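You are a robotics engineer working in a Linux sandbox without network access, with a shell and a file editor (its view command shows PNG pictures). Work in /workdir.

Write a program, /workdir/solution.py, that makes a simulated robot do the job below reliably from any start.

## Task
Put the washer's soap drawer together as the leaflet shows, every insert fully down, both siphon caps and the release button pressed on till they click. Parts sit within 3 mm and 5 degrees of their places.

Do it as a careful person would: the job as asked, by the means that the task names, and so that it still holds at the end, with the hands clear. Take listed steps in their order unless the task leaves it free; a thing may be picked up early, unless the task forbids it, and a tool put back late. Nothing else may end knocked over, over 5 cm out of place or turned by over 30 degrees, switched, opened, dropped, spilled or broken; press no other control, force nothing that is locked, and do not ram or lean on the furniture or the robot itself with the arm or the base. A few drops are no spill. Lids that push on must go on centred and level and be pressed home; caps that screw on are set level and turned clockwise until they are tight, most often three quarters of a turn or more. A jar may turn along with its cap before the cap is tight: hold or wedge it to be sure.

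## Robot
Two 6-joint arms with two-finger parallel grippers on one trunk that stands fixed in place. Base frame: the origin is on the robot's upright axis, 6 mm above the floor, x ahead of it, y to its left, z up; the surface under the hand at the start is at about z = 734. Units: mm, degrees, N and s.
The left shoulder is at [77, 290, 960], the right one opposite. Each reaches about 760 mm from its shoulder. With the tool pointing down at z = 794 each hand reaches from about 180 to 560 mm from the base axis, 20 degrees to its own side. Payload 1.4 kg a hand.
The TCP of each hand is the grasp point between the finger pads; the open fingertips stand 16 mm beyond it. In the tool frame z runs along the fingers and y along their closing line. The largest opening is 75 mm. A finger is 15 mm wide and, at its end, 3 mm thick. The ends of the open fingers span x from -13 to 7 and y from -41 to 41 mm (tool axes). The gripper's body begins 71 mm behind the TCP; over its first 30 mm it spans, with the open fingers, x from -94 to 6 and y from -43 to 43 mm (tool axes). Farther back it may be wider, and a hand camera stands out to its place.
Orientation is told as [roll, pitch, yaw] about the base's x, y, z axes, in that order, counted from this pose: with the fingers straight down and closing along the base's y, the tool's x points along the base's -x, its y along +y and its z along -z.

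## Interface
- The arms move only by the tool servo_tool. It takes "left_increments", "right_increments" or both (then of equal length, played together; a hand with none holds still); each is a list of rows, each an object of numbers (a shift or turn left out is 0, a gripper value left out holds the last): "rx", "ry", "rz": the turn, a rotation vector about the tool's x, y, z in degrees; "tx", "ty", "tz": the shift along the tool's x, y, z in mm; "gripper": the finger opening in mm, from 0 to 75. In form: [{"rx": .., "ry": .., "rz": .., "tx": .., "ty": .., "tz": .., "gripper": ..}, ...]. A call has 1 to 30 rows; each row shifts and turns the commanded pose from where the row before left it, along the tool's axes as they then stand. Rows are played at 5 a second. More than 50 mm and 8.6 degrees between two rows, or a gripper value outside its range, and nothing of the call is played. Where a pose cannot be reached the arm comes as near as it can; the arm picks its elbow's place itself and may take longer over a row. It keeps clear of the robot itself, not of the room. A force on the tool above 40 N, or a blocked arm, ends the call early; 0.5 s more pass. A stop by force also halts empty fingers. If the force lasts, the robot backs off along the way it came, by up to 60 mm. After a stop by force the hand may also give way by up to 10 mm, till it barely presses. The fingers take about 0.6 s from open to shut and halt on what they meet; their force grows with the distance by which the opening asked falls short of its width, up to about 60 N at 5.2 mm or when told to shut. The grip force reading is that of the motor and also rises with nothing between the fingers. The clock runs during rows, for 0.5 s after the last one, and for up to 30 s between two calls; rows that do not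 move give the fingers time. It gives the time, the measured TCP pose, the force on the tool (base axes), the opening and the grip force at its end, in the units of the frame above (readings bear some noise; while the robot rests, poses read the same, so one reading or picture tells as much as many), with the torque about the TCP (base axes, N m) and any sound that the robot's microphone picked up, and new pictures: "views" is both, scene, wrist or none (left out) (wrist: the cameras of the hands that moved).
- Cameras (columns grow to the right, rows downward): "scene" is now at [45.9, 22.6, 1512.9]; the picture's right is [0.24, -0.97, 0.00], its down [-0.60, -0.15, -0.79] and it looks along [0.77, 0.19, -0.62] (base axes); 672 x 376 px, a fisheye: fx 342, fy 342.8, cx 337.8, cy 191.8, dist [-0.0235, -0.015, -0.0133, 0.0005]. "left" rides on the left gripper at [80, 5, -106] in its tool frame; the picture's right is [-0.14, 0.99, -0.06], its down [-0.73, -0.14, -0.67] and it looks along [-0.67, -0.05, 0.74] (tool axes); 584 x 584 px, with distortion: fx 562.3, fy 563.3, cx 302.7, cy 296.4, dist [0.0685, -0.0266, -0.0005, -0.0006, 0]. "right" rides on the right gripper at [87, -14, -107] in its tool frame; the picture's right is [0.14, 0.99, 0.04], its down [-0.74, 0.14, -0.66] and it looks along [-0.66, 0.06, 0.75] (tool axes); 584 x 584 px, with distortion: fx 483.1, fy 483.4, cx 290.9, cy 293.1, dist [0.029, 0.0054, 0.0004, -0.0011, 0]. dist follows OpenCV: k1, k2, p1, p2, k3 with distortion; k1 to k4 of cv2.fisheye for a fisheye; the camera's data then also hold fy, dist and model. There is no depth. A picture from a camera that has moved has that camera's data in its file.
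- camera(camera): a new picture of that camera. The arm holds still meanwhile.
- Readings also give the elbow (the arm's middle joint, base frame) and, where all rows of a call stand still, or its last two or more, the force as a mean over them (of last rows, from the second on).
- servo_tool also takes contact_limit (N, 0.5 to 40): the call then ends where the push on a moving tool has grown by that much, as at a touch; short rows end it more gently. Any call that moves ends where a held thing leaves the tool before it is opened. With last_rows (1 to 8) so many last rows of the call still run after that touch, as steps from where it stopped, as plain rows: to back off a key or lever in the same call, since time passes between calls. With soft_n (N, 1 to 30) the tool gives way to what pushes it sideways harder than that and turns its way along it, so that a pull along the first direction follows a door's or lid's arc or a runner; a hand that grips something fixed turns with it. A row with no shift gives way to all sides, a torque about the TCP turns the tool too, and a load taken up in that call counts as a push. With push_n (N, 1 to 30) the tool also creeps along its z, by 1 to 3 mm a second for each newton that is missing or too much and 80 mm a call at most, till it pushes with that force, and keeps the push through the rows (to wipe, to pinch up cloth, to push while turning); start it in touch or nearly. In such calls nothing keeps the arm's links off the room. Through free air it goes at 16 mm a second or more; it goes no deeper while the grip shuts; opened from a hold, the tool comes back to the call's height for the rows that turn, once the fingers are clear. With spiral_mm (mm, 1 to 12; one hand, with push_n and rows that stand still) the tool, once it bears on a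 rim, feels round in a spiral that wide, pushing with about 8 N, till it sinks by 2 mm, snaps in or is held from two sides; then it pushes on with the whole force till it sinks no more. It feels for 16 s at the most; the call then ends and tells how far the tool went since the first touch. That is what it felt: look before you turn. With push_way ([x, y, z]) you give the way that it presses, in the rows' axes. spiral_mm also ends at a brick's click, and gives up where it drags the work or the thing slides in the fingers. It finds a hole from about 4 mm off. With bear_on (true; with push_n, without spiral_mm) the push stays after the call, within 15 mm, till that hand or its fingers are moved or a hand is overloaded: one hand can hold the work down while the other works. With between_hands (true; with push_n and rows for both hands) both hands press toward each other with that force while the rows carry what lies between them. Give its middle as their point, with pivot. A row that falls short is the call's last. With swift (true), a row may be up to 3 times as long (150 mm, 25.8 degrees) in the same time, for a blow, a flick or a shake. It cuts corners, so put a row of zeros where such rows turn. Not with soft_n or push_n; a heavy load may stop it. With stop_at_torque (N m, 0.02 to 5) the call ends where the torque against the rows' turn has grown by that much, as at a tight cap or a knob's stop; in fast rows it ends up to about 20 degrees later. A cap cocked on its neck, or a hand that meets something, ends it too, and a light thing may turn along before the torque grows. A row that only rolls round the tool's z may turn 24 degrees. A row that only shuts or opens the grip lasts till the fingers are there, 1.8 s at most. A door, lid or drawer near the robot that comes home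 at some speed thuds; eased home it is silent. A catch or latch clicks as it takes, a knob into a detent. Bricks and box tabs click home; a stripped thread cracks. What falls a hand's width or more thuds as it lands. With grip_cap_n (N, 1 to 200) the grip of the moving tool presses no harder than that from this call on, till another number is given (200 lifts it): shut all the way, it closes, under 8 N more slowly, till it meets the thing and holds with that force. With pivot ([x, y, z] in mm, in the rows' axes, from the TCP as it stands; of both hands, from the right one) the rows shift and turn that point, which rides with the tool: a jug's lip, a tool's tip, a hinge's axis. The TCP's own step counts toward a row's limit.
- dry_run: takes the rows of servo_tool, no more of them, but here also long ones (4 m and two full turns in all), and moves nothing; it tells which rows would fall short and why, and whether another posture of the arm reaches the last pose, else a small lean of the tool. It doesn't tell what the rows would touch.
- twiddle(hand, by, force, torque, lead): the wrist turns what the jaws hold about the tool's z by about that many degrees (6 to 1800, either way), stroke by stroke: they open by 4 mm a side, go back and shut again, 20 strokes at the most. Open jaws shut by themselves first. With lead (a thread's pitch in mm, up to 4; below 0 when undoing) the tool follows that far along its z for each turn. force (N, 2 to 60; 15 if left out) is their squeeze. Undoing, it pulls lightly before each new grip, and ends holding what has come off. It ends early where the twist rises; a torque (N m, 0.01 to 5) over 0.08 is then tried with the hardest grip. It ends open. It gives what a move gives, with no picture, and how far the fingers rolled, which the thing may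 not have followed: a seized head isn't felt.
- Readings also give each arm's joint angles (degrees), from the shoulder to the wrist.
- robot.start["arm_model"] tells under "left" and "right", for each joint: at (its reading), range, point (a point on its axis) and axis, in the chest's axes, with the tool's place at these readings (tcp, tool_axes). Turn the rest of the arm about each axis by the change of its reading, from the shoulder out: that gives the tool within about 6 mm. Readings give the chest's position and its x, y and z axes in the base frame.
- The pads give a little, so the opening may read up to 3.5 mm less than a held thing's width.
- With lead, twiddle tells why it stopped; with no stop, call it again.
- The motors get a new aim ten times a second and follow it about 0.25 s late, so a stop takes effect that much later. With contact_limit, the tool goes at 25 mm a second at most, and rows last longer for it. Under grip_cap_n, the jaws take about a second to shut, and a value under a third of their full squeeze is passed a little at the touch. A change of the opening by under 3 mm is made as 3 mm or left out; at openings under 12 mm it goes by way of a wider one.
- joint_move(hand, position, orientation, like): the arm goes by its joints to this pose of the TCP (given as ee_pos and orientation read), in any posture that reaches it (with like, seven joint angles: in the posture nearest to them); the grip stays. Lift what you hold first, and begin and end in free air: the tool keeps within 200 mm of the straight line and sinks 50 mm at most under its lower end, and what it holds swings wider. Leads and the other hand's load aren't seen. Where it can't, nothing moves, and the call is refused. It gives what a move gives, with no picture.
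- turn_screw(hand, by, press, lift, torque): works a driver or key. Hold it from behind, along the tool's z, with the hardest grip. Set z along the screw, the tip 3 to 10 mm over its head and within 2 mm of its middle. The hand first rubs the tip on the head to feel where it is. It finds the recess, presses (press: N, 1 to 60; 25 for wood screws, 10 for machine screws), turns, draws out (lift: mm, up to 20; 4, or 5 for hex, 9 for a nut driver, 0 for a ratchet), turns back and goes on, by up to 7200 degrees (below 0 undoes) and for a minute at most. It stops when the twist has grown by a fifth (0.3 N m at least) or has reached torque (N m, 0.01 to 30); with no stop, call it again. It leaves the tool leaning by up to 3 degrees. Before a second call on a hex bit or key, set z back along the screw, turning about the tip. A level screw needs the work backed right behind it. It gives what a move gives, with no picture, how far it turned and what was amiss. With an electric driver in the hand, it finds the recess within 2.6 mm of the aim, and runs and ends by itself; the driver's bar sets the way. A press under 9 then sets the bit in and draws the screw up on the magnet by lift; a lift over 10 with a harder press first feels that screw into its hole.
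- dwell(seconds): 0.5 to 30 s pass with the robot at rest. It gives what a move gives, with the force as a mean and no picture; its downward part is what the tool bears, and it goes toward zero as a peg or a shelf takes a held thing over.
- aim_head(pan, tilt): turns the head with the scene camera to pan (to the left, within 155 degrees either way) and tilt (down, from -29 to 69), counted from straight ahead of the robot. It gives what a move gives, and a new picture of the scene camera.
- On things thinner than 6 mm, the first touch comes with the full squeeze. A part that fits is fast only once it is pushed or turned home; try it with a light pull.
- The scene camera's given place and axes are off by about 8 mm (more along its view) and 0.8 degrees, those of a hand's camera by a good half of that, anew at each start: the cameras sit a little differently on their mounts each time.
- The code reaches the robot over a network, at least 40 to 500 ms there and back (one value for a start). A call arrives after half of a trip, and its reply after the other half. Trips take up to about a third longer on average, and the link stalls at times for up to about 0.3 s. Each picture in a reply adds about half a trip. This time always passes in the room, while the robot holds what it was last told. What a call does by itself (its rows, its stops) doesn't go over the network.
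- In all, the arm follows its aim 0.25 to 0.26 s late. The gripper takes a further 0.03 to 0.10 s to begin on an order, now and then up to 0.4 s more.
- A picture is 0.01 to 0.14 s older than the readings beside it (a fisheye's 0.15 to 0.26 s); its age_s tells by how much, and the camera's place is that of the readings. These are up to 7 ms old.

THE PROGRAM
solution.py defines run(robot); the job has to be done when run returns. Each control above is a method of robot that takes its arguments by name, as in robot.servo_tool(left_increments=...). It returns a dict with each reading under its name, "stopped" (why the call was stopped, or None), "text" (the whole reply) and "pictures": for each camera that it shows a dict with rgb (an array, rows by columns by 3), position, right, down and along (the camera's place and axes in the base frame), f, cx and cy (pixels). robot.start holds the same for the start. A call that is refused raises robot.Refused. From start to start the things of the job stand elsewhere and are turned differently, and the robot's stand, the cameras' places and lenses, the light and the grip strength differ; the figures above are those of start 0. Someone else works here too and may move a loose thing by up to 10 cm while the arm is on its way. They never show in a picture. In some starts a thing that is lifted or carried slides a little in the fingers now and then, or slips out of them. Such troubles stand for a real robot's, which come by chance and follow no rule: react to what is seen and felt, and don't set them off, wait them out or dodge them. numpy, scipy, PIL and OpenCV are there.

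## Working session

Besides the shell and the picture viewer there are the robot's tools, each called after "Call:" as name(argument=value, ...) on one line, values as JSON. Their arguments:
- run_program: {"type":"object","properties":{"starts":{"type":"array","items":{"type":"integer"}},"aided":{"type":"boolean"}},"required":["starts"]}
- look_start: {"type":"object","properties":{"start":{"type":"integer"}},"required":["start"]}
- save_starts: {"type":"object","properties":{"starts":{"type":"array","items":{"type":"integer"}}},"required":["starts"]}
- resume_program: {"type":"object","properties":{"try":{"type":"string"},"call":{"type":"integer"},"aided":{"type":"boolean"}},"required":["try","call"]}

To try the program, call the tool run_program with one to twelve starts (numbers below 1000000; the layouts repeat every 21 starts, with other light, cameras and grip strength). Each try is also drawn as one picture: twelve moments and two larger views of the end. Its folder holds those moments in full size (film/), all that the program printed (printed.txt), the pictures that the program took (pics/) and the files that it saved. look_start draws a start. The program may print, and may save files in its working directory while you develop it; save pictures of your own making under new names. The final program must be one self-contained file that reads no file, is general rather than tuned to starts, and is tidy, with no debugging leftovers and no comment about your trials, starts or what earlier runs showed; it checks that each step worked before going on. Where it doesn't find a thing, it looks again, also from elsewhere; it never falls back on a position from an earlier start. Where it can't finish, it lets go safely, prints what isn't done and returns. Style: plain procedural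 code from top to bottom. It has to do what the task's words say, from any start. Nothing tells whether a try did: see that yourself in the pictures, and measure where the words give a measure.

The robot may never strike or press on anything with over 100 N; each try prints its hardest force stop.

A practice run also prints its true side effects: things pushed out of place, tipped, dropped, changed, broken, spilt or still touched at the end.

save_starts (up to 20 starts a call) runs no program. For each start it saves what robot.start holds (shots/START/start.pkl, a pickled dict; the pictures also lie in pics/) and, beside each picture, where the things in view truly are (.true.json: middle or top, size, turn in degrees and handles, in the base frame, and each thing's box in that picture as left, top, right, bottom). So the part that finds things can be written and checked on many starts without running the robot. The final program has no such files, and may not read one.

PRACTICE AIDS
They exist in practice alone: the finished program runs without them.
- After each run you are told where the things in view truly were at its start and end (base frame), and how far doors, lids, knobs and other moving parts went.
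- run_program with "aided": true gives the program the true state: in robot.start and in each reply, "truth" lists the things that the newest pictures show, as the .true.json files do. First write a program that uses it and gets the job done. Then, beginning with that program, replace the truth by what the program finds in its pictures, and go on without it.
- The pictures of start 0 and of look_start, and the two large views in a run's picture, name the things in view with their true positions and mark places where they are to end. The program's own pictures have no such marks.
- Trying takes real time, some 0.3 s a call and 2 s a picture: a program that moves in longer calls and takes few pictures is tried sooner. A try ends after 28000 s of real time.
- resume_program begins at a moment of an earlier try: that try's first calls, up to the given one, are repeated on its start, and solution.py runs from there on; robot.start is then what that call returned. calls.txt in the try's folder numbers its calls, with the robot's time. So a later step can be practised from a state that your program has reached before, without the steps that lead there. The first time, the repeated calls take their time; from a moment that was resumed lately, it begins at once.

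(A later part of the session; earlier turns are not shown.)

```bash
cd /workdir && cat src/h_handle.py src/i_insert.py src/z_run.py
```

```text
# ---------------------------------------------------------------------------
# Taking parts and setting them down
# ---------------------------------------------------------------------------
def lose(part):
    """Note that a part's pose is no longer known."""
    for hand, arm in ARMS.items():
        if arm["held"] is part:
            part["pose"], arm["held"] = tool_now(hand) @ part["in_hand"], None
    part["last"] = np.r_[part["pose"][:2, 3], WORLD["board"][2, 3]]
    part["pose"] = None
    return Trouble(f"the {part['kind']} is not where it should be")


def check_hold(hand):
    part = ARMS[hand]["held"]
    if ARMS[hand]["gap"] < max(part["width"] / 2 - 1, 0.6):
        raise lose(part)


def lift(robot, hand, height):
    """Lift the held part straight up, unless it holds fast."""
    relax(robot, hand)
    rise(robot, hand, 20, 6)
    log("lift", ARMS[hand]["force"])
    if ARMS[hand]["force"][2] < -8:
        kind = ARMS[hand]["held"]["kind"]
        let_go(robot, hand, 10)
        raise Trouble(f"the {kind} does not come free")
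    if height > 25:
        rise(robot, hand, height - 20, 8)
    check_hold(hand)


def take(robot, part, move):
    """Come over a part, see where it is from there unless it is hidden, grip it and lift it."""
    hand = move["hand"]
    grip, width, _ = (column[move["grip"]] for column in grip_table(hand, part["kind"]))
    part["pose"] = move["start"]
    goal = part["pose"] @ grip
    come_over(robot, hand, goal, 30, move["opening"])
    view = registered(hand_view(robot, hand))
    if in_sight(view, apply(part["pose"], KINDS[part["kind"]]["shape"]["filling"]), screens_for(part)).mean() > 0.45:
        fit = track_lying(part, [view])
        log("take", part["kind"], fit["merit"], fit["count"], difference(fit["pose"], part["pose"], fit["pivot"]))
        if fit["merit"] < 0.3:
            part.setdefault("bad grips", []).append((hand, move["grip"]))
            raise lose(part)
        goal = nudged(goal, difference(fit["pose"], part["pose"], apply(goal, PINCH)) * (1, 1, 1, 0, 0, 1), apply(goal, PINCH))
    if norm((goal - tool_now(hand))[:2, 3]) > 5:
        go_straight(robot, hand, shifted(goal, 30 * Z))
    settle(robot, hand, goal, tolerance=(move["opening"] - width) / 9)
    go_straight(robot, hand, goal, 8)
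    for _ in range(3):
        high = (apply(tool_now(hand), PINCH) - apply(goal, PINCH))[2]
        if abs(high) < 3 or not jog(robot, hand, np.sign(high)):
            break
    settle(robot, hand, goal, tolerance=1.3, tries=4)
    relax(robot, hand, min(width + 6, move["opening"]))
    play(robot, hand, [ARMS[hand]["aim"]] * 3, 0)
    log("gripped", ARMS[hand]["gap"], difference(tool_now(hand), goal, apply(goal, PINCH)))
    if not max(width - 4.5, 0.6) < ARMS[hand]["gap"] < width + 2:
        relax(robot, hand, move["opening"])
        rise(robot, hand, 50)
        part.setdefault("bad grips", []).append((hand, move["grip"]))
        raise Trouble(f"the fingers missed the {part['kind']}")
    slip = apply(inv(tool_now(hand)) @ goal, PINCH) - PINCH
    part.update(pose=None, in_hand=shifted(inv(grip), slip * (1, 0, 1)), width=width, grip=move["grip"])
    ARMS[hand]["held"] = part
    lift(robot, hand, 50)


def see_in_hand(hand, views, radius):
    """Find how the held part lies between the fingers. Tells whether it is to be seen there."""
    part, tool = ARMS[hand]["held"], tool_now(hand)
    x, y, z = tool[:3, :3].T
    fits = []
    for reach, step in ((radius, 1.0), (16, 1.5)):
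        fits.append(track(part, views, tool @ part["in_hand"], trust([3, 0.7, 3, 1, reach / 2 + 1, 1], tool[:3, :3]),
                          shift_grid(reach, step, x, z), np.outer(np.arange(-(reach // 2), reach // 2 + 1) * 2.5 * step, y),
                          apply(tool, PINCH)))
        log("in hand", len(views), fits[-1]["merit"], fits[-1]["count"], difference(inv(tool) @ fits[-1]["pose"], part["in_hand"], PINCH))
        if fits[-1]["merit"] > 0.48:
            break
    fit = fits[-1] if fits[-1]["merit"] > fits[0]["merit"] + 0.04 else fits[0]
    if fit["merit"] > 0.3:
        part["in_hand"] = inv(tool) @ fit["pose"]
    return fit["merit"] > 0.3


def let_go(robot, hand, spare):
    part = ARMS[hand]["held"]
    relax(robot, hand)
    part["pose"], ARMS[hand]["held"] = tool_now(hand) @ part["in_hand"], None
    play(robot, hand, [ARMS[hand]["aim"]] * 2, part["width"] + 3)
    relax(robot, hand, part["width"] + spare)
    rise(robot, hand, 50, 7)


def set_down(robot, hand, target):
    """Stand or lay the held part on the ground, in about the target pose."""
    part = ARMS[hand]["held"]
    kind = KINDS[part["kind"]]
    come_over(robot, hand, target @ inv(part["in_hand"]), 25)
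    check_hold(hand)
    see_in_hand(hand, [registered(hand_view(robot, hand))], 5)
    goal = target @ inv(part["in_hand"])
    go_straight(robot, hand, goal, 5)
    for _ in range(5):
        if not jog(robot, hand, 1):
            break
    log("down", difference(tool_now(hand), goal, apply(goal, PINCH)), ARMS[hand]["force"])
    let_go(robot, hand, 20)
    rotation = levelled(part["kind"], part["pose"])[:3, :3]
    up = rotation[:, np.abs(rotation[2]).argmax()]
    level = turn_onto(up * np.sign(up[2]), Z) @ rotation
    part["pose"] = resting(kind["shape"], apply(part["pose"], kind["shape"]["middle"]), level)


def put_aside(robot, hand):
    """Set the held part down wherever that is easiest."""
    part = ARMS[hand]["held"]
    check_hold(hand)
    places = np.vstack(stops_for(part, KINDS[part["kind"]]["rests"]))
    costs = grip_costs(hand, part["kind"], places, obstacles_besides(), 30, 20, 1)[:, part["grip"]] + 5 * (places[:, 2, 2] < 0.9)
    if not np.isfinite(costs.min()):
        raise Trouble(f"there is no place to set the {part['kind']} down")
    set_down(robot, hand, places[costs.argmin()])


# ---------------------------------------------------------------------------
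# Putting a held part into the drawer
# ---------------------------------------------------------------------------
def shows_drawer(view, point):
    """Whether a hand's view shows the drawer about where it should be. If so the view's pose is mended by it,
    most exactly about the given point."""
    expected, (right, down, _) = WORLD["drawer"], view["pose"][:3, :3].T
    shifts = shift_grid(9, 0.7, right, down)
    guess = shifted(expected, shifts[score_shifts(view, DRAWER, expected, shifts, 4, 500).argmax()])
    fits = [fit_edges([view], DRAWER, start, trust([3] * 3 + [0.6] * 3), (7, 5, 3, 2, 1.5, 1.5),
                      shapes_besides() + shapes_in_hands(), expected, point) for start in (guess, expected)]
    fit = max(fits, key=lambda choice: choice["score"])
    log("  drawer", view["camera"], fit["score"], fit["count"], difference(fit["pose"], expected, point))
    keep("drawer", view, fit)
    if fit["score"] < 0.42 or fit["count"] < 60:
        return False
    mend(view, expected, fit["pose"])
    return True


def find_drawer_again(robot, hand):
    """Find the board with the head, and with a free hand the drawer, which can slide between its blocks."""
    overview(robot)
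    view = look_at(robot, hand, apply(WORLD["drawer"], 25 * Z), [-25 * SIDE[hand]], 330, 60)
    shifts = np.vstack([shift_grid(6, 2) - WORLD["board"][:3, 0] * slide for slide in range(0, 120, 8)])
    guess = shifted(WORLD["board"], shifts[score_shifts(view, DRAWER, WORLD["board"], shifts, 5, 400).argmax()])
    fit = search_about(view, DRAWER, guess, 24, 6)
    log("drawer again", fit["score"], difference(fit["pose"], WORLD["drawer"], WORLD["drawer"][:3, 3]))
    if fit["score"] < 0.42:
        raise Trouble("the drawer is no longer between its blocks")
    step = difference(fit["pose"], WORLD["drawer"], WORLD["drawer"][:3, 3]) * (1, 1, 0, 0, 0, 1)
    move = nudged(np.eye(4), step, WORLD["drawer"][:3, 3])
    WORLD["drawer"] = move @ WORLD["drawer"]
    for part in WORLD["parts"]:
        if part.get("done"):
            part["pose"] = move @ part["pose"]


def watch(robot, holder, point):
    """Bring the free hand to where its camera sees a point of the other from the side. Tells whether it can."""
    watcher, balls = other_hand(holder), balls_at(holder, ARMS[holder]["q"])
    balls = np.vstack([balls + (0, 0, height, 0) for height in (-50, 0, 30)])
    azimuths = azimuth_of(tool_now(holder)[:3, 1]) + np.array([-15, 15, 165, 195])
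    try:
        travel(robot, watcher, view_joints(watcher, point - 45 * Z, azimuths, 250, 50, 75, balls)[0], WIDE_OPEN, False)
    except Trouble:
        return False
    return True


def views_of(robot, cameras, point):
    """Those views of these hands that show the drawer."""
    return [view for view in [hand_view(robot, camera) for camera in cameras] if shows_drawer(view, point)]


def take_aim(robot, cameras, radius):
    """See how the part in the first of these hands stands to the drawer. Tells whether the drawer is there."""
    hand = cameras[0]
    part = ARMS[hand]["held"]
    check_hold(hand)
    views = views_of(robot, cameras, apply(tool_now(hand) @ part["in_hand"], 5 * Z))
    if views and not see_in_hand(hand, views, radius):
        raise Trouble(f"the {part['kind']} is not to be seen in the hand")
    return bool(views)


def misplacement(hand, seat):
    """Shift and turn of the held part from its seat, along the drawer's axes."""
    miss = difference(tool_now(hand) @ ARMS[hand]["held"]["in_hand"], seat, seat[:3, 3])
    return (miss.reshape(2, 3) @ WORLD["drawer"][:3, :3]).ravel()


def tool_for(hand, seat, offset):
    """The tool pose at which the held part is so far shifted and turned from its seat."""
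    step = (np.reshape(offset, (2, 3)) @ WORLD["drawer"][:3, :3].T).ravel()
    return nudged(seat, step, seat[:3, 3]) @ inv(ARMS[hand]["held"]["in_hand"])


def line_up(robot, hand, step, seat):
    """Bring the held part just over the mouth of its seat. Gives the hands that see it; none if the drawer is gone."""
    part = ARMS[hand]["held"]
    entry = np.r_[step["landing"], step["mouth"] - step["seat"][2], step["tilt"]]
    come_over(robot, hand, tool_for(hand, seat, entry), OVER_DRAWER - step["mouth"])
    cameras = [hand] + [other_hand(hand)] * watch(robot, hand, apply(tool_now(hand) @ part["in_hand"], 10 * Z))
    for radius in (7, 3):
        if not take_aim(robot, cameras, radius):
            return []
        goal, miss = tool_for(hand, seat, entry), misplacement(hand, seat) - entry
        if norm(miss[:3] - 8 * Z) > 7 or norm(miss[3:5]) > 2 or radius > 3:
            arc = point_slopes(hand, PINCH)[:3, 1]
            go_straight(robot, hand, shifted(goal, 8 * arc / arc[2]), 7)
        settle(robot, hand, goal, part["in_hand"][:3, 3], radius / 4, lowered=True)
        log("lined up", wrist_change(hand, goal, part["in_hand"][:3, 3], True)[1], misplacement(hand, seat) - entry)
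    return cameras


def lean_on(robot, hand, bearing, force):
    """Let the shoulder bear down by so many degrees beyond its friction, while the held part exerts a force."""
    arm = ARMS[hand]
    aim = arm["q"] + lead_for(hand, SHOULDER) + lead_for_force(hand, arm["held"]["in_hand"][:3, 3], force) + bearing * SHOULDER
    aim[1] -= lead_for_force(hand, arm["held"]["in_hand"][:3, 3], force * Z)[1]
    play(robot, hand, list(np.linspace(arm["aim"], aim, int(np.abs(aim - arm["aim"])[3:].max()) + 2)[1:]) + [aim])


def land(robot, hand, step, seat):
    """Lower the part by the shoulder till it bears on something. Gives that bearing, or None if the part has sunk in."""
    depth, bearing, now = step["mouth"] - step["seat"][2], 1.1, misplacement(hand, seat)
    for _ in range(9):
        before = now
        lean_on(robot, hand, bearing, -2 * Z * (now[2] < depth + 2.5))
        now = misplacement(hand, seat)
        log("  land", bearing, now - (0, 0, depth, 0, 0, 0), ARMS[hand]["force"])
        if now[2] < depth - step["sunk"]:
            return None
        if before[2] - now[2] < 1:
            if ARMS[hand]["force"][2] > 2.5 or bearing > 1.7:
                break
            bearing += 0.35
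    return bearing


def feel_in(robot, cameras, step, seat):
    """Land the part on the mouth of its seat. While it sits on the rim, see where it is, and push it the way
    it has to go, harder till it slides. Tells whether it has sunk into its seat."""
    hand, depth, guides = cameras[0], step["mouth"] - step["seat"][2], list(step["guides"])
    for looks_left in range(3 + len(guides), -1, -1):
        bearing = land(robot, hand, step, seat)
        if bearing is None or not looks_left or not take_aim(robot, cameras, 3):
            break
        start = misplacement(hand, seat)
        entered = start[2] < depth and not step["snaps"]
        way = (guides[0] if entered else step["landing"]) - start[:2]
        guides = guides[1:] or guides if entered else guides
        log("  on rim", start - (0, 0, depth, 0, 0, 0))
        if norm(way) > 7 + norm(step["landing"]) * 1.3 or abs(start[5]) > 2.5 and not step["snaps"]:
            break
        for force in (2.5, 3.7, 4.9, 6.1) if entered else (1.3, 1.9, 2.6, 3.4, 4.3):
            lean_on(robot, hand, bearing, WORLD["drawer"][:3, :2] @ unit(way) * force - 2 * Z)
            now = misplacement(hand, seat)
            log("  feel", force, now - (0, 0, depth, 0, 0, 0), ARMS[hand]["force"])
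            if start[2] - now[2] > 2.5 or (now - start)[:2] @ unit(way) > norm(way) + 0.5 + force / 2:
                break
    return bearing is None and norm(misplacement(hand, seat)[:2]) < 4.5


def has_snapped():
    return bool(WORLD["sounds"]) and WORLD["sounds"][-1] != "pop"


def push_home(robot, cameras, step, seat):
    """Push the part down its seat, harder while it does not move. Tells whether it got home."""
    hand = cameras[0]
    arm, force, now = ARMS[hand], 0.0, misplacement(hand, seat)
    for _ in range(30):
        before = now
        q = joints_for(hand, tool_for(hand, seat, (0, 0, max(now[2] - np.clip(now[2], 3, 10), -4), 0, 0, 0)))
        if q is None:
            break
        aim = q + lead_for(hand, q - arm["q"], slow=True) + lead_for_force(hand, arm["held"]["in_hand"][:3, 3], -force * Z)
        play(robot, hand, list(np.linspace(arm["aim"], aim, 4)[1:]) + [aim])
        now = misplacement(hand, seat)
        log("  push", force, now, arm["force"], arm["gap"])
        if before[2] - now[2] < 1.5 or now[2] < 0.5:
            force += 4
        if has_snapped() or force > (33 if step["snaps"] else 16 if now[2] > 0.5 else 8):
            break
    relax(robot, hand)
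    log("relaxed", misplacement(hand, seat))
    if not step["snaps"] and misplacement(hand, seat)[2] > 2:
        take_aim(robot, cameras, 3)
    return has_snapped() if step["snaps"] else misplacement(hand, seat)[2] < 2.5


def is_seated(robot, cameras, part, step, seat):
    """Look whether a part that was pushed home and let go sits fully down."""
    views = views_of(robot, cameras, seat[:3, 3] + 30 * Z)
    fit = track(part, views, seat, trust([0.3, 0.3, 3, 0.4, 0.4, 0.3]), np.outer(np.arange(-2, 50, 0.7), Z)) if views else None
    log("RESULT", step["name"], fit and fit["merit"], fit and difference(fit["pose"], seat, fit["pivot"]), WORLD["sounds"])
    if step["snaps"]:
        return has_snapped()
    if fit and fit["merit"] > 0.3:
        part["pose"] = fit["pose"]
    elif not inspect(robot, part):
        raise lose(part)
    miss = difference(part["pose"], seat, apply(seat, KINDS[part["kind"]]["shape"]["middle"]))
    return norm(miss[:3]) < 2.7 and angle_between(part["pose"][:3, 2], Z) < 4


def insert(robot, hand, step, target):
    """Put the held part in its seat and let go of it."""
    part, in_drawer = ARMS[hand]["held"], inv(WORLD["drawer"]) @ target
    for _ in range(4):
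        seat = WORLD["drawer"] @ in_drawer
        cameras = line_up(robot, hand, step, seat)
        WORLD["sounds"].clear()
        if not cameras:
            find_drawer_again(robot, other_hand(hand))
        elif feel_in(robot, cameras, step, seat) and push_home(robot, cameras, step, seat):
            let_go(robot, hand, 8)
            if not is_seated(robot, cameras, part, step, seat):
                raise Trouble(f"the {step['name']} is not fully down")
            part.update(pose=seat, done=True)
            return
        else:
            lift(robot, hand, OVER_DRAWER - step["seat"][2] - misplacement(hand, seat)[2])
    raise Trouble(f"the {step['name']} does not go in")


# ---------------------------------------------------------------------------
# The job
# ---------------------------------------------------------------------------
def next_move(robot, step):
    """The part to move next for a step, and its move: a part for the step, or else one that is in its way."""
    loose = [part for part in WORLD["parts"] if not part.get("done")]
    wanted = [part for part in loose if part["kind"] == step["kind"]]
    for part in loose:
        if part["pose"] is None:
            search_for(robot, part)
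    seat = apply(WORLD["drawer"], step["seat"])
    wanted.sort(key=lambda part: (not part.get("in work"), norm(part["pose"][:3, 3] - seat)))
    for part in wanted:
        if not inspect(robot, part):
            raise lose(part)
        move = plan_move(part, step)
        if move:
            part["in work"] = True
            return part, move
    loose.sort(key=lambda part: norm((part["pose"] - wanted[0]["pose"])[:3, 3]))
    for part in loose[1:4]:
        move = plan_move(part, None) if inspect(robot, part) else None
        if move:
            return part, move
    raise Trouble(f"the {step['name']} cannot be gripped where it lies")


def do_step(robot, step):
    """Move parts till this step of the leaflet is done; after a mishap, look again and go on from there."""
    mishaps = []
    for _ in range(18):
        try:
            for hand in HANDS:
                if ARMS[hand]["held"]:
                    put_aside(robot, hand)
            checkpoint(step["name"])
            part, move = next_move(robot, step)
            log("PLAN", step["name"], part["kind"], move["hand"], move["cost"], move["final"], move["opening"], [round(np.degrees(np.arcsin((move[k] @ grip_table("left", part["kind"])[0][move["grip"]])[2, 0]))) for k in ("start", "target")], move["start"][:3, 3], move["target"][:3, 3])
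            take(robot, part, move)
            if move["final"]:
                insert(robot, move["hand"], step, move["target"])
                return
            set_down(robot, move["hand"], move["target"])
        except Trouble as trouble:
            log("TROUBLE", trouble)
            mishaps.append(trouble)
            if len(mishaps) > 7:
                raise
    raise Trouble(f"the {step['name']} could not be brought to its place")


def run(robot):
    left_to_do = list(STEPS)
    try:
        get_bearings(robot)
        survey(robot)
        find_parts(robot)
        for step in STEPS:
            do_step(robot, step)
            left_to_do.pop(0)
    except (Trouble, robot.Refused) as trouble:
        print(f"Stopped because {trouble}. Not done: {', '.join(step['name'] for step in left_to_do)}.")
    for hand in HANDS:
        try:
            if ARMS[hand].get("held"):
                put_aside(robot, hand)
            if "board" in WORLD:
                travel(robot, hand, parked(hand))
        except (Trouble, robot.Refused) as trouble:
            print(f"The {hand} hand is not clear: {trouble}.")
    if not left_to_do:
        print("The soap drawer is put together.")
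```

```bash
cd /workdir && cat build.py dev/tail.py dev/x_a.py dev/x_b.py dev/x_c.py dev/ed.py dev/sum.sh dev/show.py dev/rel.py dev/load.py; ls dev runs | head -120
```

```text
"""build.py [dev/x_name.py | dev | final]"""
import glob,sys,re
mode=sys.argv[1]
src=''.join(open(f).read() for f in sorted(glob.glob('/workdir/src/*.py'))).rstrip()+'\n'
if mode=='final':
    src=''.join(l for l in src.splitlines(True) if not re.match(r'\s*(log|checkpoint|keep)\(',l))
else:
    src+='\n\n'+(open(mode).read() if mode!='dev' else '')+open('/workdir/dev/tail.py').read()
    if len(sys.argv)>2: src+='\nRESUME=%r\n'%open(sys.argv[2],'rb').read()
compile(src,'solution.py','exec');open('/workdir/solution.py','w').write(src);print(len(src.splitlines()),'lines')

import pickle,time,faulthandler,traceback,zlib
np.set_printoptions(precision=1,suppress=True,linewidth=200)
RESUME=None;DEV={'calls':0,'pics':0,'t':0,'replies':[],'kept':[],'wait':0}
def log(*a):
    print('%d/%d'%(DEV['calls'],DEV['pics']),*[round(float(x),2) if isinstance(x,(float,np.floating)) else x for x in a],file=DEV['log'],flush=True)
def slim(x):
    if isinstance(x,dict) and 'gx' in x:
        return {k:(('z',zlib.compress(v.tobytes()),v.shape) if k=='range' else v) for k,v in x.items() if k not in('gx','gy','rgb','maps','blur','colours','ballot')}
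    if isinstance(x,(list,tuple)): return type(x)(slim(y) for y in x)
    return x
def keep(tag,*a):
    DEV['kept'].append(pickle.loads(pickle.dumps((tag,DEV['calls'])+tuple(slim(x) for x in a))))
def checkpoint(tag):
    log('checkpoint',tag)
    pickle.dump((tag,ARMS,{k:slim(v) for k,v in WORLD.items()}),open('state_%04d.pkl'%DEV['calls'],'wb'))
_make_view=make_view
def make_view(picture):
    return dict(_make_view(picture),pic=picture.get('pic',0))
class Proxy:
    def __init__(s,r): s.r=r;s.start=r.start;s.Refused=r.Refused
    def __getattr__(s,name):
        def call(**kw):
            faulthandler.dump_traceback_later(400,exit=True,file=DEV['log'])
            if DEV['calls']>3500 or time.time()-DEV['t0']>3600: raise SystemError('budget')
            t=time.time();DEV['calls']+=1;r=getattr(s.r,name)(**kw);DEV['wait']+=time.time()-t
            for p in r.get('pictures',{}).values(): DEV['pics']+=1;p['pic']=DEV['pics']
            DEV['t']=r.get('time_s',DEV['t'])
            DEV['replies'].append((name,{h:ARMS[h].get('aim') for h in HANDS},[k for k in kw],{k:v for k,v in r.items() if k not in('pictures',)}))
            snd=[l for l in r.get('text','').splitlines() if 'sound' in l.lower() or 'heard' in l.lower()]
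            if r.get('stopped') or snd: log('!!',r.get('stopped'),snd)
            return r
        return call
_run=run
def run(robot):
    DEV.update(log=open('log.txt','w'),t0=time.time())
    faulthandler.dump_traceback_later(400,exit=True,file=DEV['log'])
    try:
        if RESUME:
            tag,a,w=pickle.loads(RESUME);w['views']=[];WORLD.update(w)
            for h in HANDS: ARMS[h].update(a[h])
            resume(Proxy(robot),tag)
        else: _run(Proxy(robot))
    except Exception: print(traceback.format_exc()[-900:])
    finally:
        faulthandler.cancel_dump_traceback_later()
        pickle.dump(DEV['replies'],open('replies.pkl','wb'));pickle.dump(DEV['kept'],open('kept.pkl','wb'))
        print('calls %d pics %d sim %.0f real %.0f wait %.0f'%(DEV['calls'],DEV['pics'],DEV['t'],time.time()-DEV['t0'],DEV['wait']))
ONLY=None
def resume(robot,tag):
    for a in ARMS.values(): a.setdefault('mend',(np.zeros(3),np.zeros(6)))
    names=[s['name'] for s in STEPS]
    for n in ONLY or range(names.index(tag),8): do_step(robot,STEPS[n])
STEPS[:]=[STEPS[i] for i in (7,2,3,4,5)]
STEPS[:]=[STEPS[i] for i in (7,2,3,4,5)]
_insert=insert
def insert(robot,hand,step,target):
    while step.setdefault('n',0)<(5 if step['kind']=='panel' else 2):
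        step['n']+=1
        cameras=line_up(robot,hand,step,target);c=DEV['calls']
        ok=feel_in(robot,cameras,step,target)
        log('TRIAL',step['kind'],ok,DEV['calls']-c)
        if ok: push_home(robot,cameras,step,target)
        lift(robot,hand,OVER_DRAWER-step['seat'][2]-misplacement(hand,target)[2]+15)
    _insert(robot,hand,step,target)
import re
def sub(f,a,b,n=1):
    p='/workdir/src/'+f;s=open(p).read()
    assert s.count(a)>=1,(f,a)
    assert n!=1 or s.count(a)==1,(f,a,s.count(a))
    open(p,'w').write(s.replace(a,b))
def func(f,name,text):
    p='/workdir/src/'+f;s=open(p).read()
    m=re.search(r'^def '+name+r'\(.*?(?=^\S|\Z)',s,re.S|re.M);assert m,name
    open(p,'w').write(s[:m.start()]+(text.strip('\n')+'\n\n\n' if text.strip() else '')+s[m.end():])
#!/bin/bash
# sum.sh [runprefix] : brief summary of a batch
p=${1:-$(ls -d /workdir/runs/* | tail -1 | xargs basename | cut -d_ -f1)}
for d in /workdir/runs/${p}_*; do echo "== $(basename $d) plans $(grep -c PLAN $d/log.txt) lineups $(( $(grep -c 'lined up' $d/log.txt)/2 )) rims $(grep -c "on rim" $d/log.txt) results $(grep -c RESULT $d/log.txt)"; grep -E "${2:-TROUBLE|!! }" $d/log.txt | grep -v "None \['heard: snap'\]" | cut -c1-170; done
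"""show.py run call [call...]  : draws kept fits"""
exec(open('/workdir/dev/load.py').read())
run=sys.argv[1] if '/' in sys.argv[1] else sorted(glob.glob('runs/*_start'+sys.argv[1]))[-1];ims=[];CR=int(os.environ.get('C',400));SC=int(os.environ.get('S',1))
for k in pickle.load(open(run+'/kept.pkl','rb')):
    if k[0]=='track' and str(k[1]) in sys.argv[2:]:
        S=KINDS[k[2]]['shape']
        for s in k[3]: ims.append(label(draw(fat(run,s),[(S,k[4]['pose'])]+[(S,k[5])]*int(os.environ.get('G',1)),SC,CR),'%d %.2f'%(k[1],k[4]['merit'])))
    if k[0]=='drawer' and 'd%d'%k[1] in sys.argv[2:]: ims.append(label(cv2.resize(draw(fat(run,k[2]),[(DRAWER,k[3]['pose'])]),(CR,CR),interpolation=cv2.INTER_AREA),k[1]))
for a in sys.argv[2:]:
    if a[0]=='p': ims.append(label(cv2.resize(bright(cv2.imread(picfiles(run)[int(a[1:])-1])[::-1,::-1,::-1]),(CR,CR),interpolation=cv2.INTER_AREA),a))
montage(ims,min(len(ims),int(os.environ.get('N',4))))
"""rel.py start name from to : true place of a thing in the drawer's frame"""
exec(open('/workdir/dev/load.py').read())
run=sys.argv[1] if '/' in sys.argv[1] else sorted(glob.glob('runs/*_start'+sys.argv[1]))[-1]
R=pickle.load(open(run+'/replies.pkl','rb'));D=None
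for i,r in enumerate(R,1):
    for t in r[3].get('truth',[]) or []:
        if t['name']=='soap drawer': D=pose(t['centre'],turn(Z*t['yaw']))@pose((-11.5,0,-24));d=t
    for t in r[3].get('truth',[]) or []:
        if sys.argv[2] in t['name'] and int(sys.argv[3])<=i<=int(sys.argv[4]): print(i,apply(inv(D),t['centre']),round(t['yaw']-d['yaw'],1),t.get('tilt'),t['centre'],d['centre'],d['yaw'])
exec(open('/workdir/dev/v.py').read())
import zlib
def log(*a):
    if VERB: print(*[round(float(x),2) if isinstance(x,(float,np.floating)) else x for x in a])
def keep(*a): pass
VERB=1
np.set_printoptions(precision=1,suppress=True,linewidth=200)
def picfiles(run):
    return sorted([f for f in glob.glob(run+'/pics/*.png') if '/000_' not in f],key=lambda f:int(os.path.basename(f).split('_')[0]))
def fat(run,s):
    f=picfiles(run)[s['pic']-1];p=json.load(open(f[:-3]+'json'))
    v=make_view(dict(position=[0,0,0],right=X,down=Y,along=Z,f=1,cx=0,cy=0,rgb=cv2.imread(f)[:,:,::-1].copy()))
    v.update({k:x for k,x in s.items() if k!='range'})
    v['range']=np.frombuffer(zlib.decompress(s['range'][1]),np.float32).reshape(s['range'][2]).copy();return v
def load(run,k=0):
    tag,a,w=pickle.load(open(sorted(glob.glob(run+'/state_*.pkl'))[k],'rb'))
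    WORLD.clear();WORLD.update(w);WORLD['views']=[fat(run,s) for s in w.get('views',[])]
    for h in HANDS: ARMS[h].clear();ARMS[h].update(a[h])
    for k in KINDS.values(): k.pop('tables',0)
NAME={'cap':'blue siphon cap','button':'orange release button','divider':'grey divider','gate':'green liquid gate','grille':'blue grille','strainer':'yellow strainer','panel':'front panel'}
def truths(run):
    T={}
    for r in pickle.load(open(run+'/replies.pkl','rb')):
        for t in r[3].get('truth',[]) or []: T[(t['name'],tuple(np.round(np.array(t.get('centre',t.get('top')))/8)))]=t
    return list(T.values())
def true_parts(run):
    T=truths(run);d=[t for t in T if t['name']=='soap drawer'][0]
    D=pose(d['centre'],turn(Z*d['yaw']))@pose((-11.5,0,-24));M=WORLD['board']@inv(D);out=[]
    for k in NAME:
        for t in T:
            if t['name']==NAME[k]: out.append((k,apply(M,t['centre']),t))
    return out
dev:
b1.py
b2.py
bundle.py
dp3.pkl
ed.py
f1.py
ih.py
joints.py
k0.py
k1.py
k2.py
k3.py
k4.py
k5.py
lib.py
load.py
m1.py
m2.py
m3.py
m4.py
m5.py
m6.py
moves.py
p1.py
rel.py
show.py
sum.sh
tail.py
v.py
w1.py
w2.py
x_a.py
x_b.py
x_body.py
x_c.py
x_fric.py
x_grip.py
x_photo.py
x_survey.py

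runs:
002_start1
004_start0
005_start0
006_start0
007_start0
008_start21
009_start21
010_start1
010_start4
011_start105
011_start107
011_start108
011_start110
011_start111
011_start113
011_start115
011_start116
011_start120
011_start122
011_start124
011_start125
012_start0
013_start0
014_start0
015_start0
015_start1
015_start3
015_start7
016_start0
017_start0
017_start1
017_start2
017_start3
018_start0
018_start1
018_start4
018_start7
018_start8
```

View /workdir/start0/pics/000_scene.png

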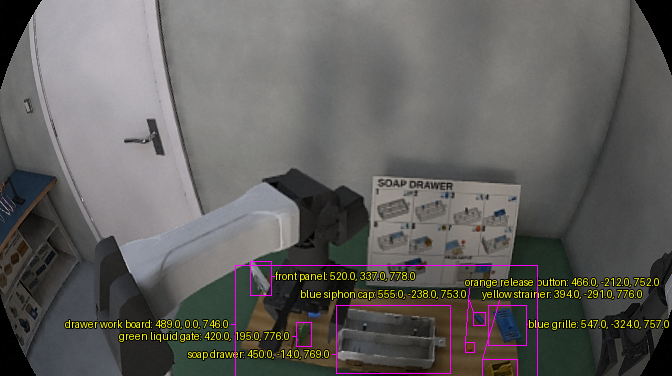

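```bash
cd /workdir && grep -E "drawer|in hand|PLAN|TROUBLE|TRIAL|on rim" runs/018_start7/log.txt | head -70 | cut -c1-150
```

```text
31/14 PLAN front panel panel left 9.5 False 23.0 [0, 0] [451.8 178.  751.5] [314.9  -4.9 741.6]
46/16 in hand 1 0.83 138 [ 2.2  0.2 -9.3  1.   2.8  0.3]
65/17 PLAN front panel panel right 3.5 True 23.0 [-20, -20] [317.2  -4.7 740.6] [484.3 -21.2 754.4]
81/20   drawer right 0.67 294 [ 0.6 -0.7  0.   0.   0.1  0.1]
81/20   drawer left 0.69 232 [ 0.9  1.2 -0.3  0.  -0.1  0.2]
81/20 in hand 2 0.65 402 [-1.2  0.2 -1.5  0.3  0.2 -0.3]
87/22   drawer right 0.71 257 [-0.3  0.3  1.1 -0.   0.1 -0.1]
87/22   drawer left 0.74 248 [-0.6 -0.2  0.9  0.   0.  -0.3]
87/22 in hand 2 0.64 407 [ 0.4 -0.4 -0.2 -0.1  0.2  0.5]
99/24   drawer right 0.61 231 [-2.   4.6 -0.9  0.1  0.4  0.4]
99/24   drawer left 0.66 305 [ 0.1  0.8 -3.4 -0.8  0.2 -0.1]
99/24 in hand 2 0.67 431 [ 0.4 -0.2 -2.9 -0.6  0.1 -0.2]
99/24   on rim [  4.1 -13.6  -0.7   4.2  -1.1   0.6]
101/24 TRIAL panel False 7
108/26   drawer right 0.5 272 [ 1.2  6.   2.  -0.  -0.1 -0.1]
108/26   drawer left 0.61 215 [ 1.4 -0.5  1.6 -0.2 -0.   0.1]
108/26 in hand 2 0.56 434 [ 0.7  0.5  2.9  0.3  0.  -0.4]
111/28   drawer right 0.71 300 [ 0.6 -9.1 -1.6 -0.1 -0.2 -0.2]
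111/28   drawer left 0.58 195 [ 0.4 -0.4  0.4  0.  -0.1  0.1]
111/28 in hand 2 0.62 421 [-1.5 -0.3 -1.9  0.  -0.4  0.3]
122/30   drawer right 0.7 242 [ 2.6 -1.  -1.1 -0.   1.8 -0.1]
122/30   drawer left 0.61 156 [ 0.2 -0.4  0.   0.  -0.   0.1]
122/30 in hand 2 0.66 463 [-4.   0.1  1.8 -0.2  1.6 -0.3]
122/30   on rim [ -3.2 -13.7  -0.6   4.8  -1.1   1. ]
126/32   drawer right 0.63 191 [ 1.1 -1.4 -0.2 -0.2  0.1 -0.3]
126/32   drawer left 0.61 165 [-0.1 -0.1  0.4  0.1 -0.2 -0. ]
126/32 in hand 2 0.67 468 [-0.3  0.1  0.9  0.1  0.2 -0.1]
126/32   on rim [  0.7 -11.6  -1.3   5.2  -2.1   1. ]
131/34   drawer right 0.67 157 [ 0.3 -0.3  0.1 -0.  -0.1 -0.2]
131/34   drawer left 0.57 207 [ 0.2 -0.3 -1.   0.3 -0.2 -0.3]
131/34 in hand 2 0.66 459 [ 0.1 -0.  -0.3 -0.  -0.   0. ]
131/34   on rim [ 0.8 -0.4 -6.4  7.  -2.4  0.4]
137/34 TRIAL panel True 19
146/36   drawer right 0.59 186 [-3.5  1.8  2.9  0.1  0.4  0.1]
146/36   drawer left 0.62 688 [-0.6  2.4  1.7  0.2 -0.2  0.1]
146/36 in hand 2 0.59 483 [ 3.7 -0.5 -3.6 -0.3  0.4  0.1]
153/38   drawer right 0.67 225 [-6.6  0.6  5.9  0.   1.5 -0.2]
153/38   drawer left 0.62 285 [ 0.7  1.1 -3.  -0.4  0.5 -0. ]
153/38 in hand 2 0.55 449 [-0.9 -0.7 -7.4  0.1  1.7  0.8]
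156/40   drawer right 0.8 218 [-5.7  1.8  4.3  0.  -0.8  0.2]
156/40   drawer left 0.59 298 [-0.8  0.3 -0.3  0.1  0.2 -0.2]
156/40 in hand 2 0.56 433 [ 3.5  0.1 -6.1  0.  -0.9 -0.2]
162/42   drawer right 0.74 171 [-0.2  4.2 -2.7  0.   0.3  0.1]
162/42   drawer left 0.67 211 [ 0.2 -0.7  1.5  0.4  0.3 -0. ]
162/42 in hand 2 0.56 396 [ 4.4 -0.1  4.1  0.4  0.1  0.1]
162/42   on rim [  2.  -14.3  -4.4   3.9  -0.5   0.2]
164/42 TRIAL panel False 6
171/44   drawer right 0.77 207 [-6.2 -3.  10.2 -0.2  1.8 -0.3]
171/44   drawer left 0.63 135 [-1.8 -4.2  1.4 -0.1 -0.3  0.1]
171/44 in hand 2 0.44 404 [-1.9  0.  -9.1  0.1  2.9 -0.1]
171/44 in hand 2 0.47 401 [-1.8  0.2 -9.9  0.1  2.2 -0.3]
174/46   drawer right 0.77 165 [-0.6  0.3 -0.6  0.1 -0.1 -0. ]
174/46   drawer left 0.61 196 [ 0.6 -0.1 -0.   0.   0.   0. ]
174/46 in hand 2 0.47 403 [ 0.8  0.1 -0.9  0.1 -1.1 -0.1]
174/46 in hand 2 0.47 403 [ 0.8  0.1 -0.9  0.1 -1.1 -0.1]
180/48   drawer right 0.76 122 [ 0.   4.5 -3.4  0.2  0.   0.1]
180/48   drawer left 0.57 175 [-0.  -0.2 -0.3 -0.1 -0.1  0. ]
180/48 in hand 2 0.51 430 [ 2.   0.1  2.6 -0.4 -0.  -0. ]
180/48   on rim [  2.5 -12.7  -4.8   4.5  -0.5   0.2]
182/48 TRIAL panel False 7
189/50   drawer right 0.74 213 [-0.6 -3.6  5.2 -0.2  0.5 -0.2]
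189/50   drawer left 0.73 172 [ 0.5  3.   0.5  0.2  0.4 -0.2]
189/50 in hand 2 0.46 352 [-0.9  0.5 -5.7 -0.6  0.3 -0.6]
189/50 in hand 2 0.46 353 [-0.9  0.5 -5.7 -0.6  0.3 -0.6]
192/52   drawer right 0.72 125 [ 0.6  3.8 -1.8  0.2  0.   0. ]
192/52   drawer left 0.69 172 [-0.5  0.2  0.2  0.1  0.1 -0.2]
192/52 in hand 2 0.5 464 [ 3.9 -0.1  1.9  0.4 -0.3 -0.3]
198/52 TRIAL panel False 2
205/54   drawer right 0.69 161 [-1.7  3.9  5.9  0.   1.2 -0.2]
205/54   drawer left 0.63 195 [ 0.8 -2.7 -0.2 -0.1 -0.3  0.2]
```

```bash
cd /workdir && C=560 N=3 python dev/show.py 7 d81 d99 d153 && echo ok
```

```text
ok
```

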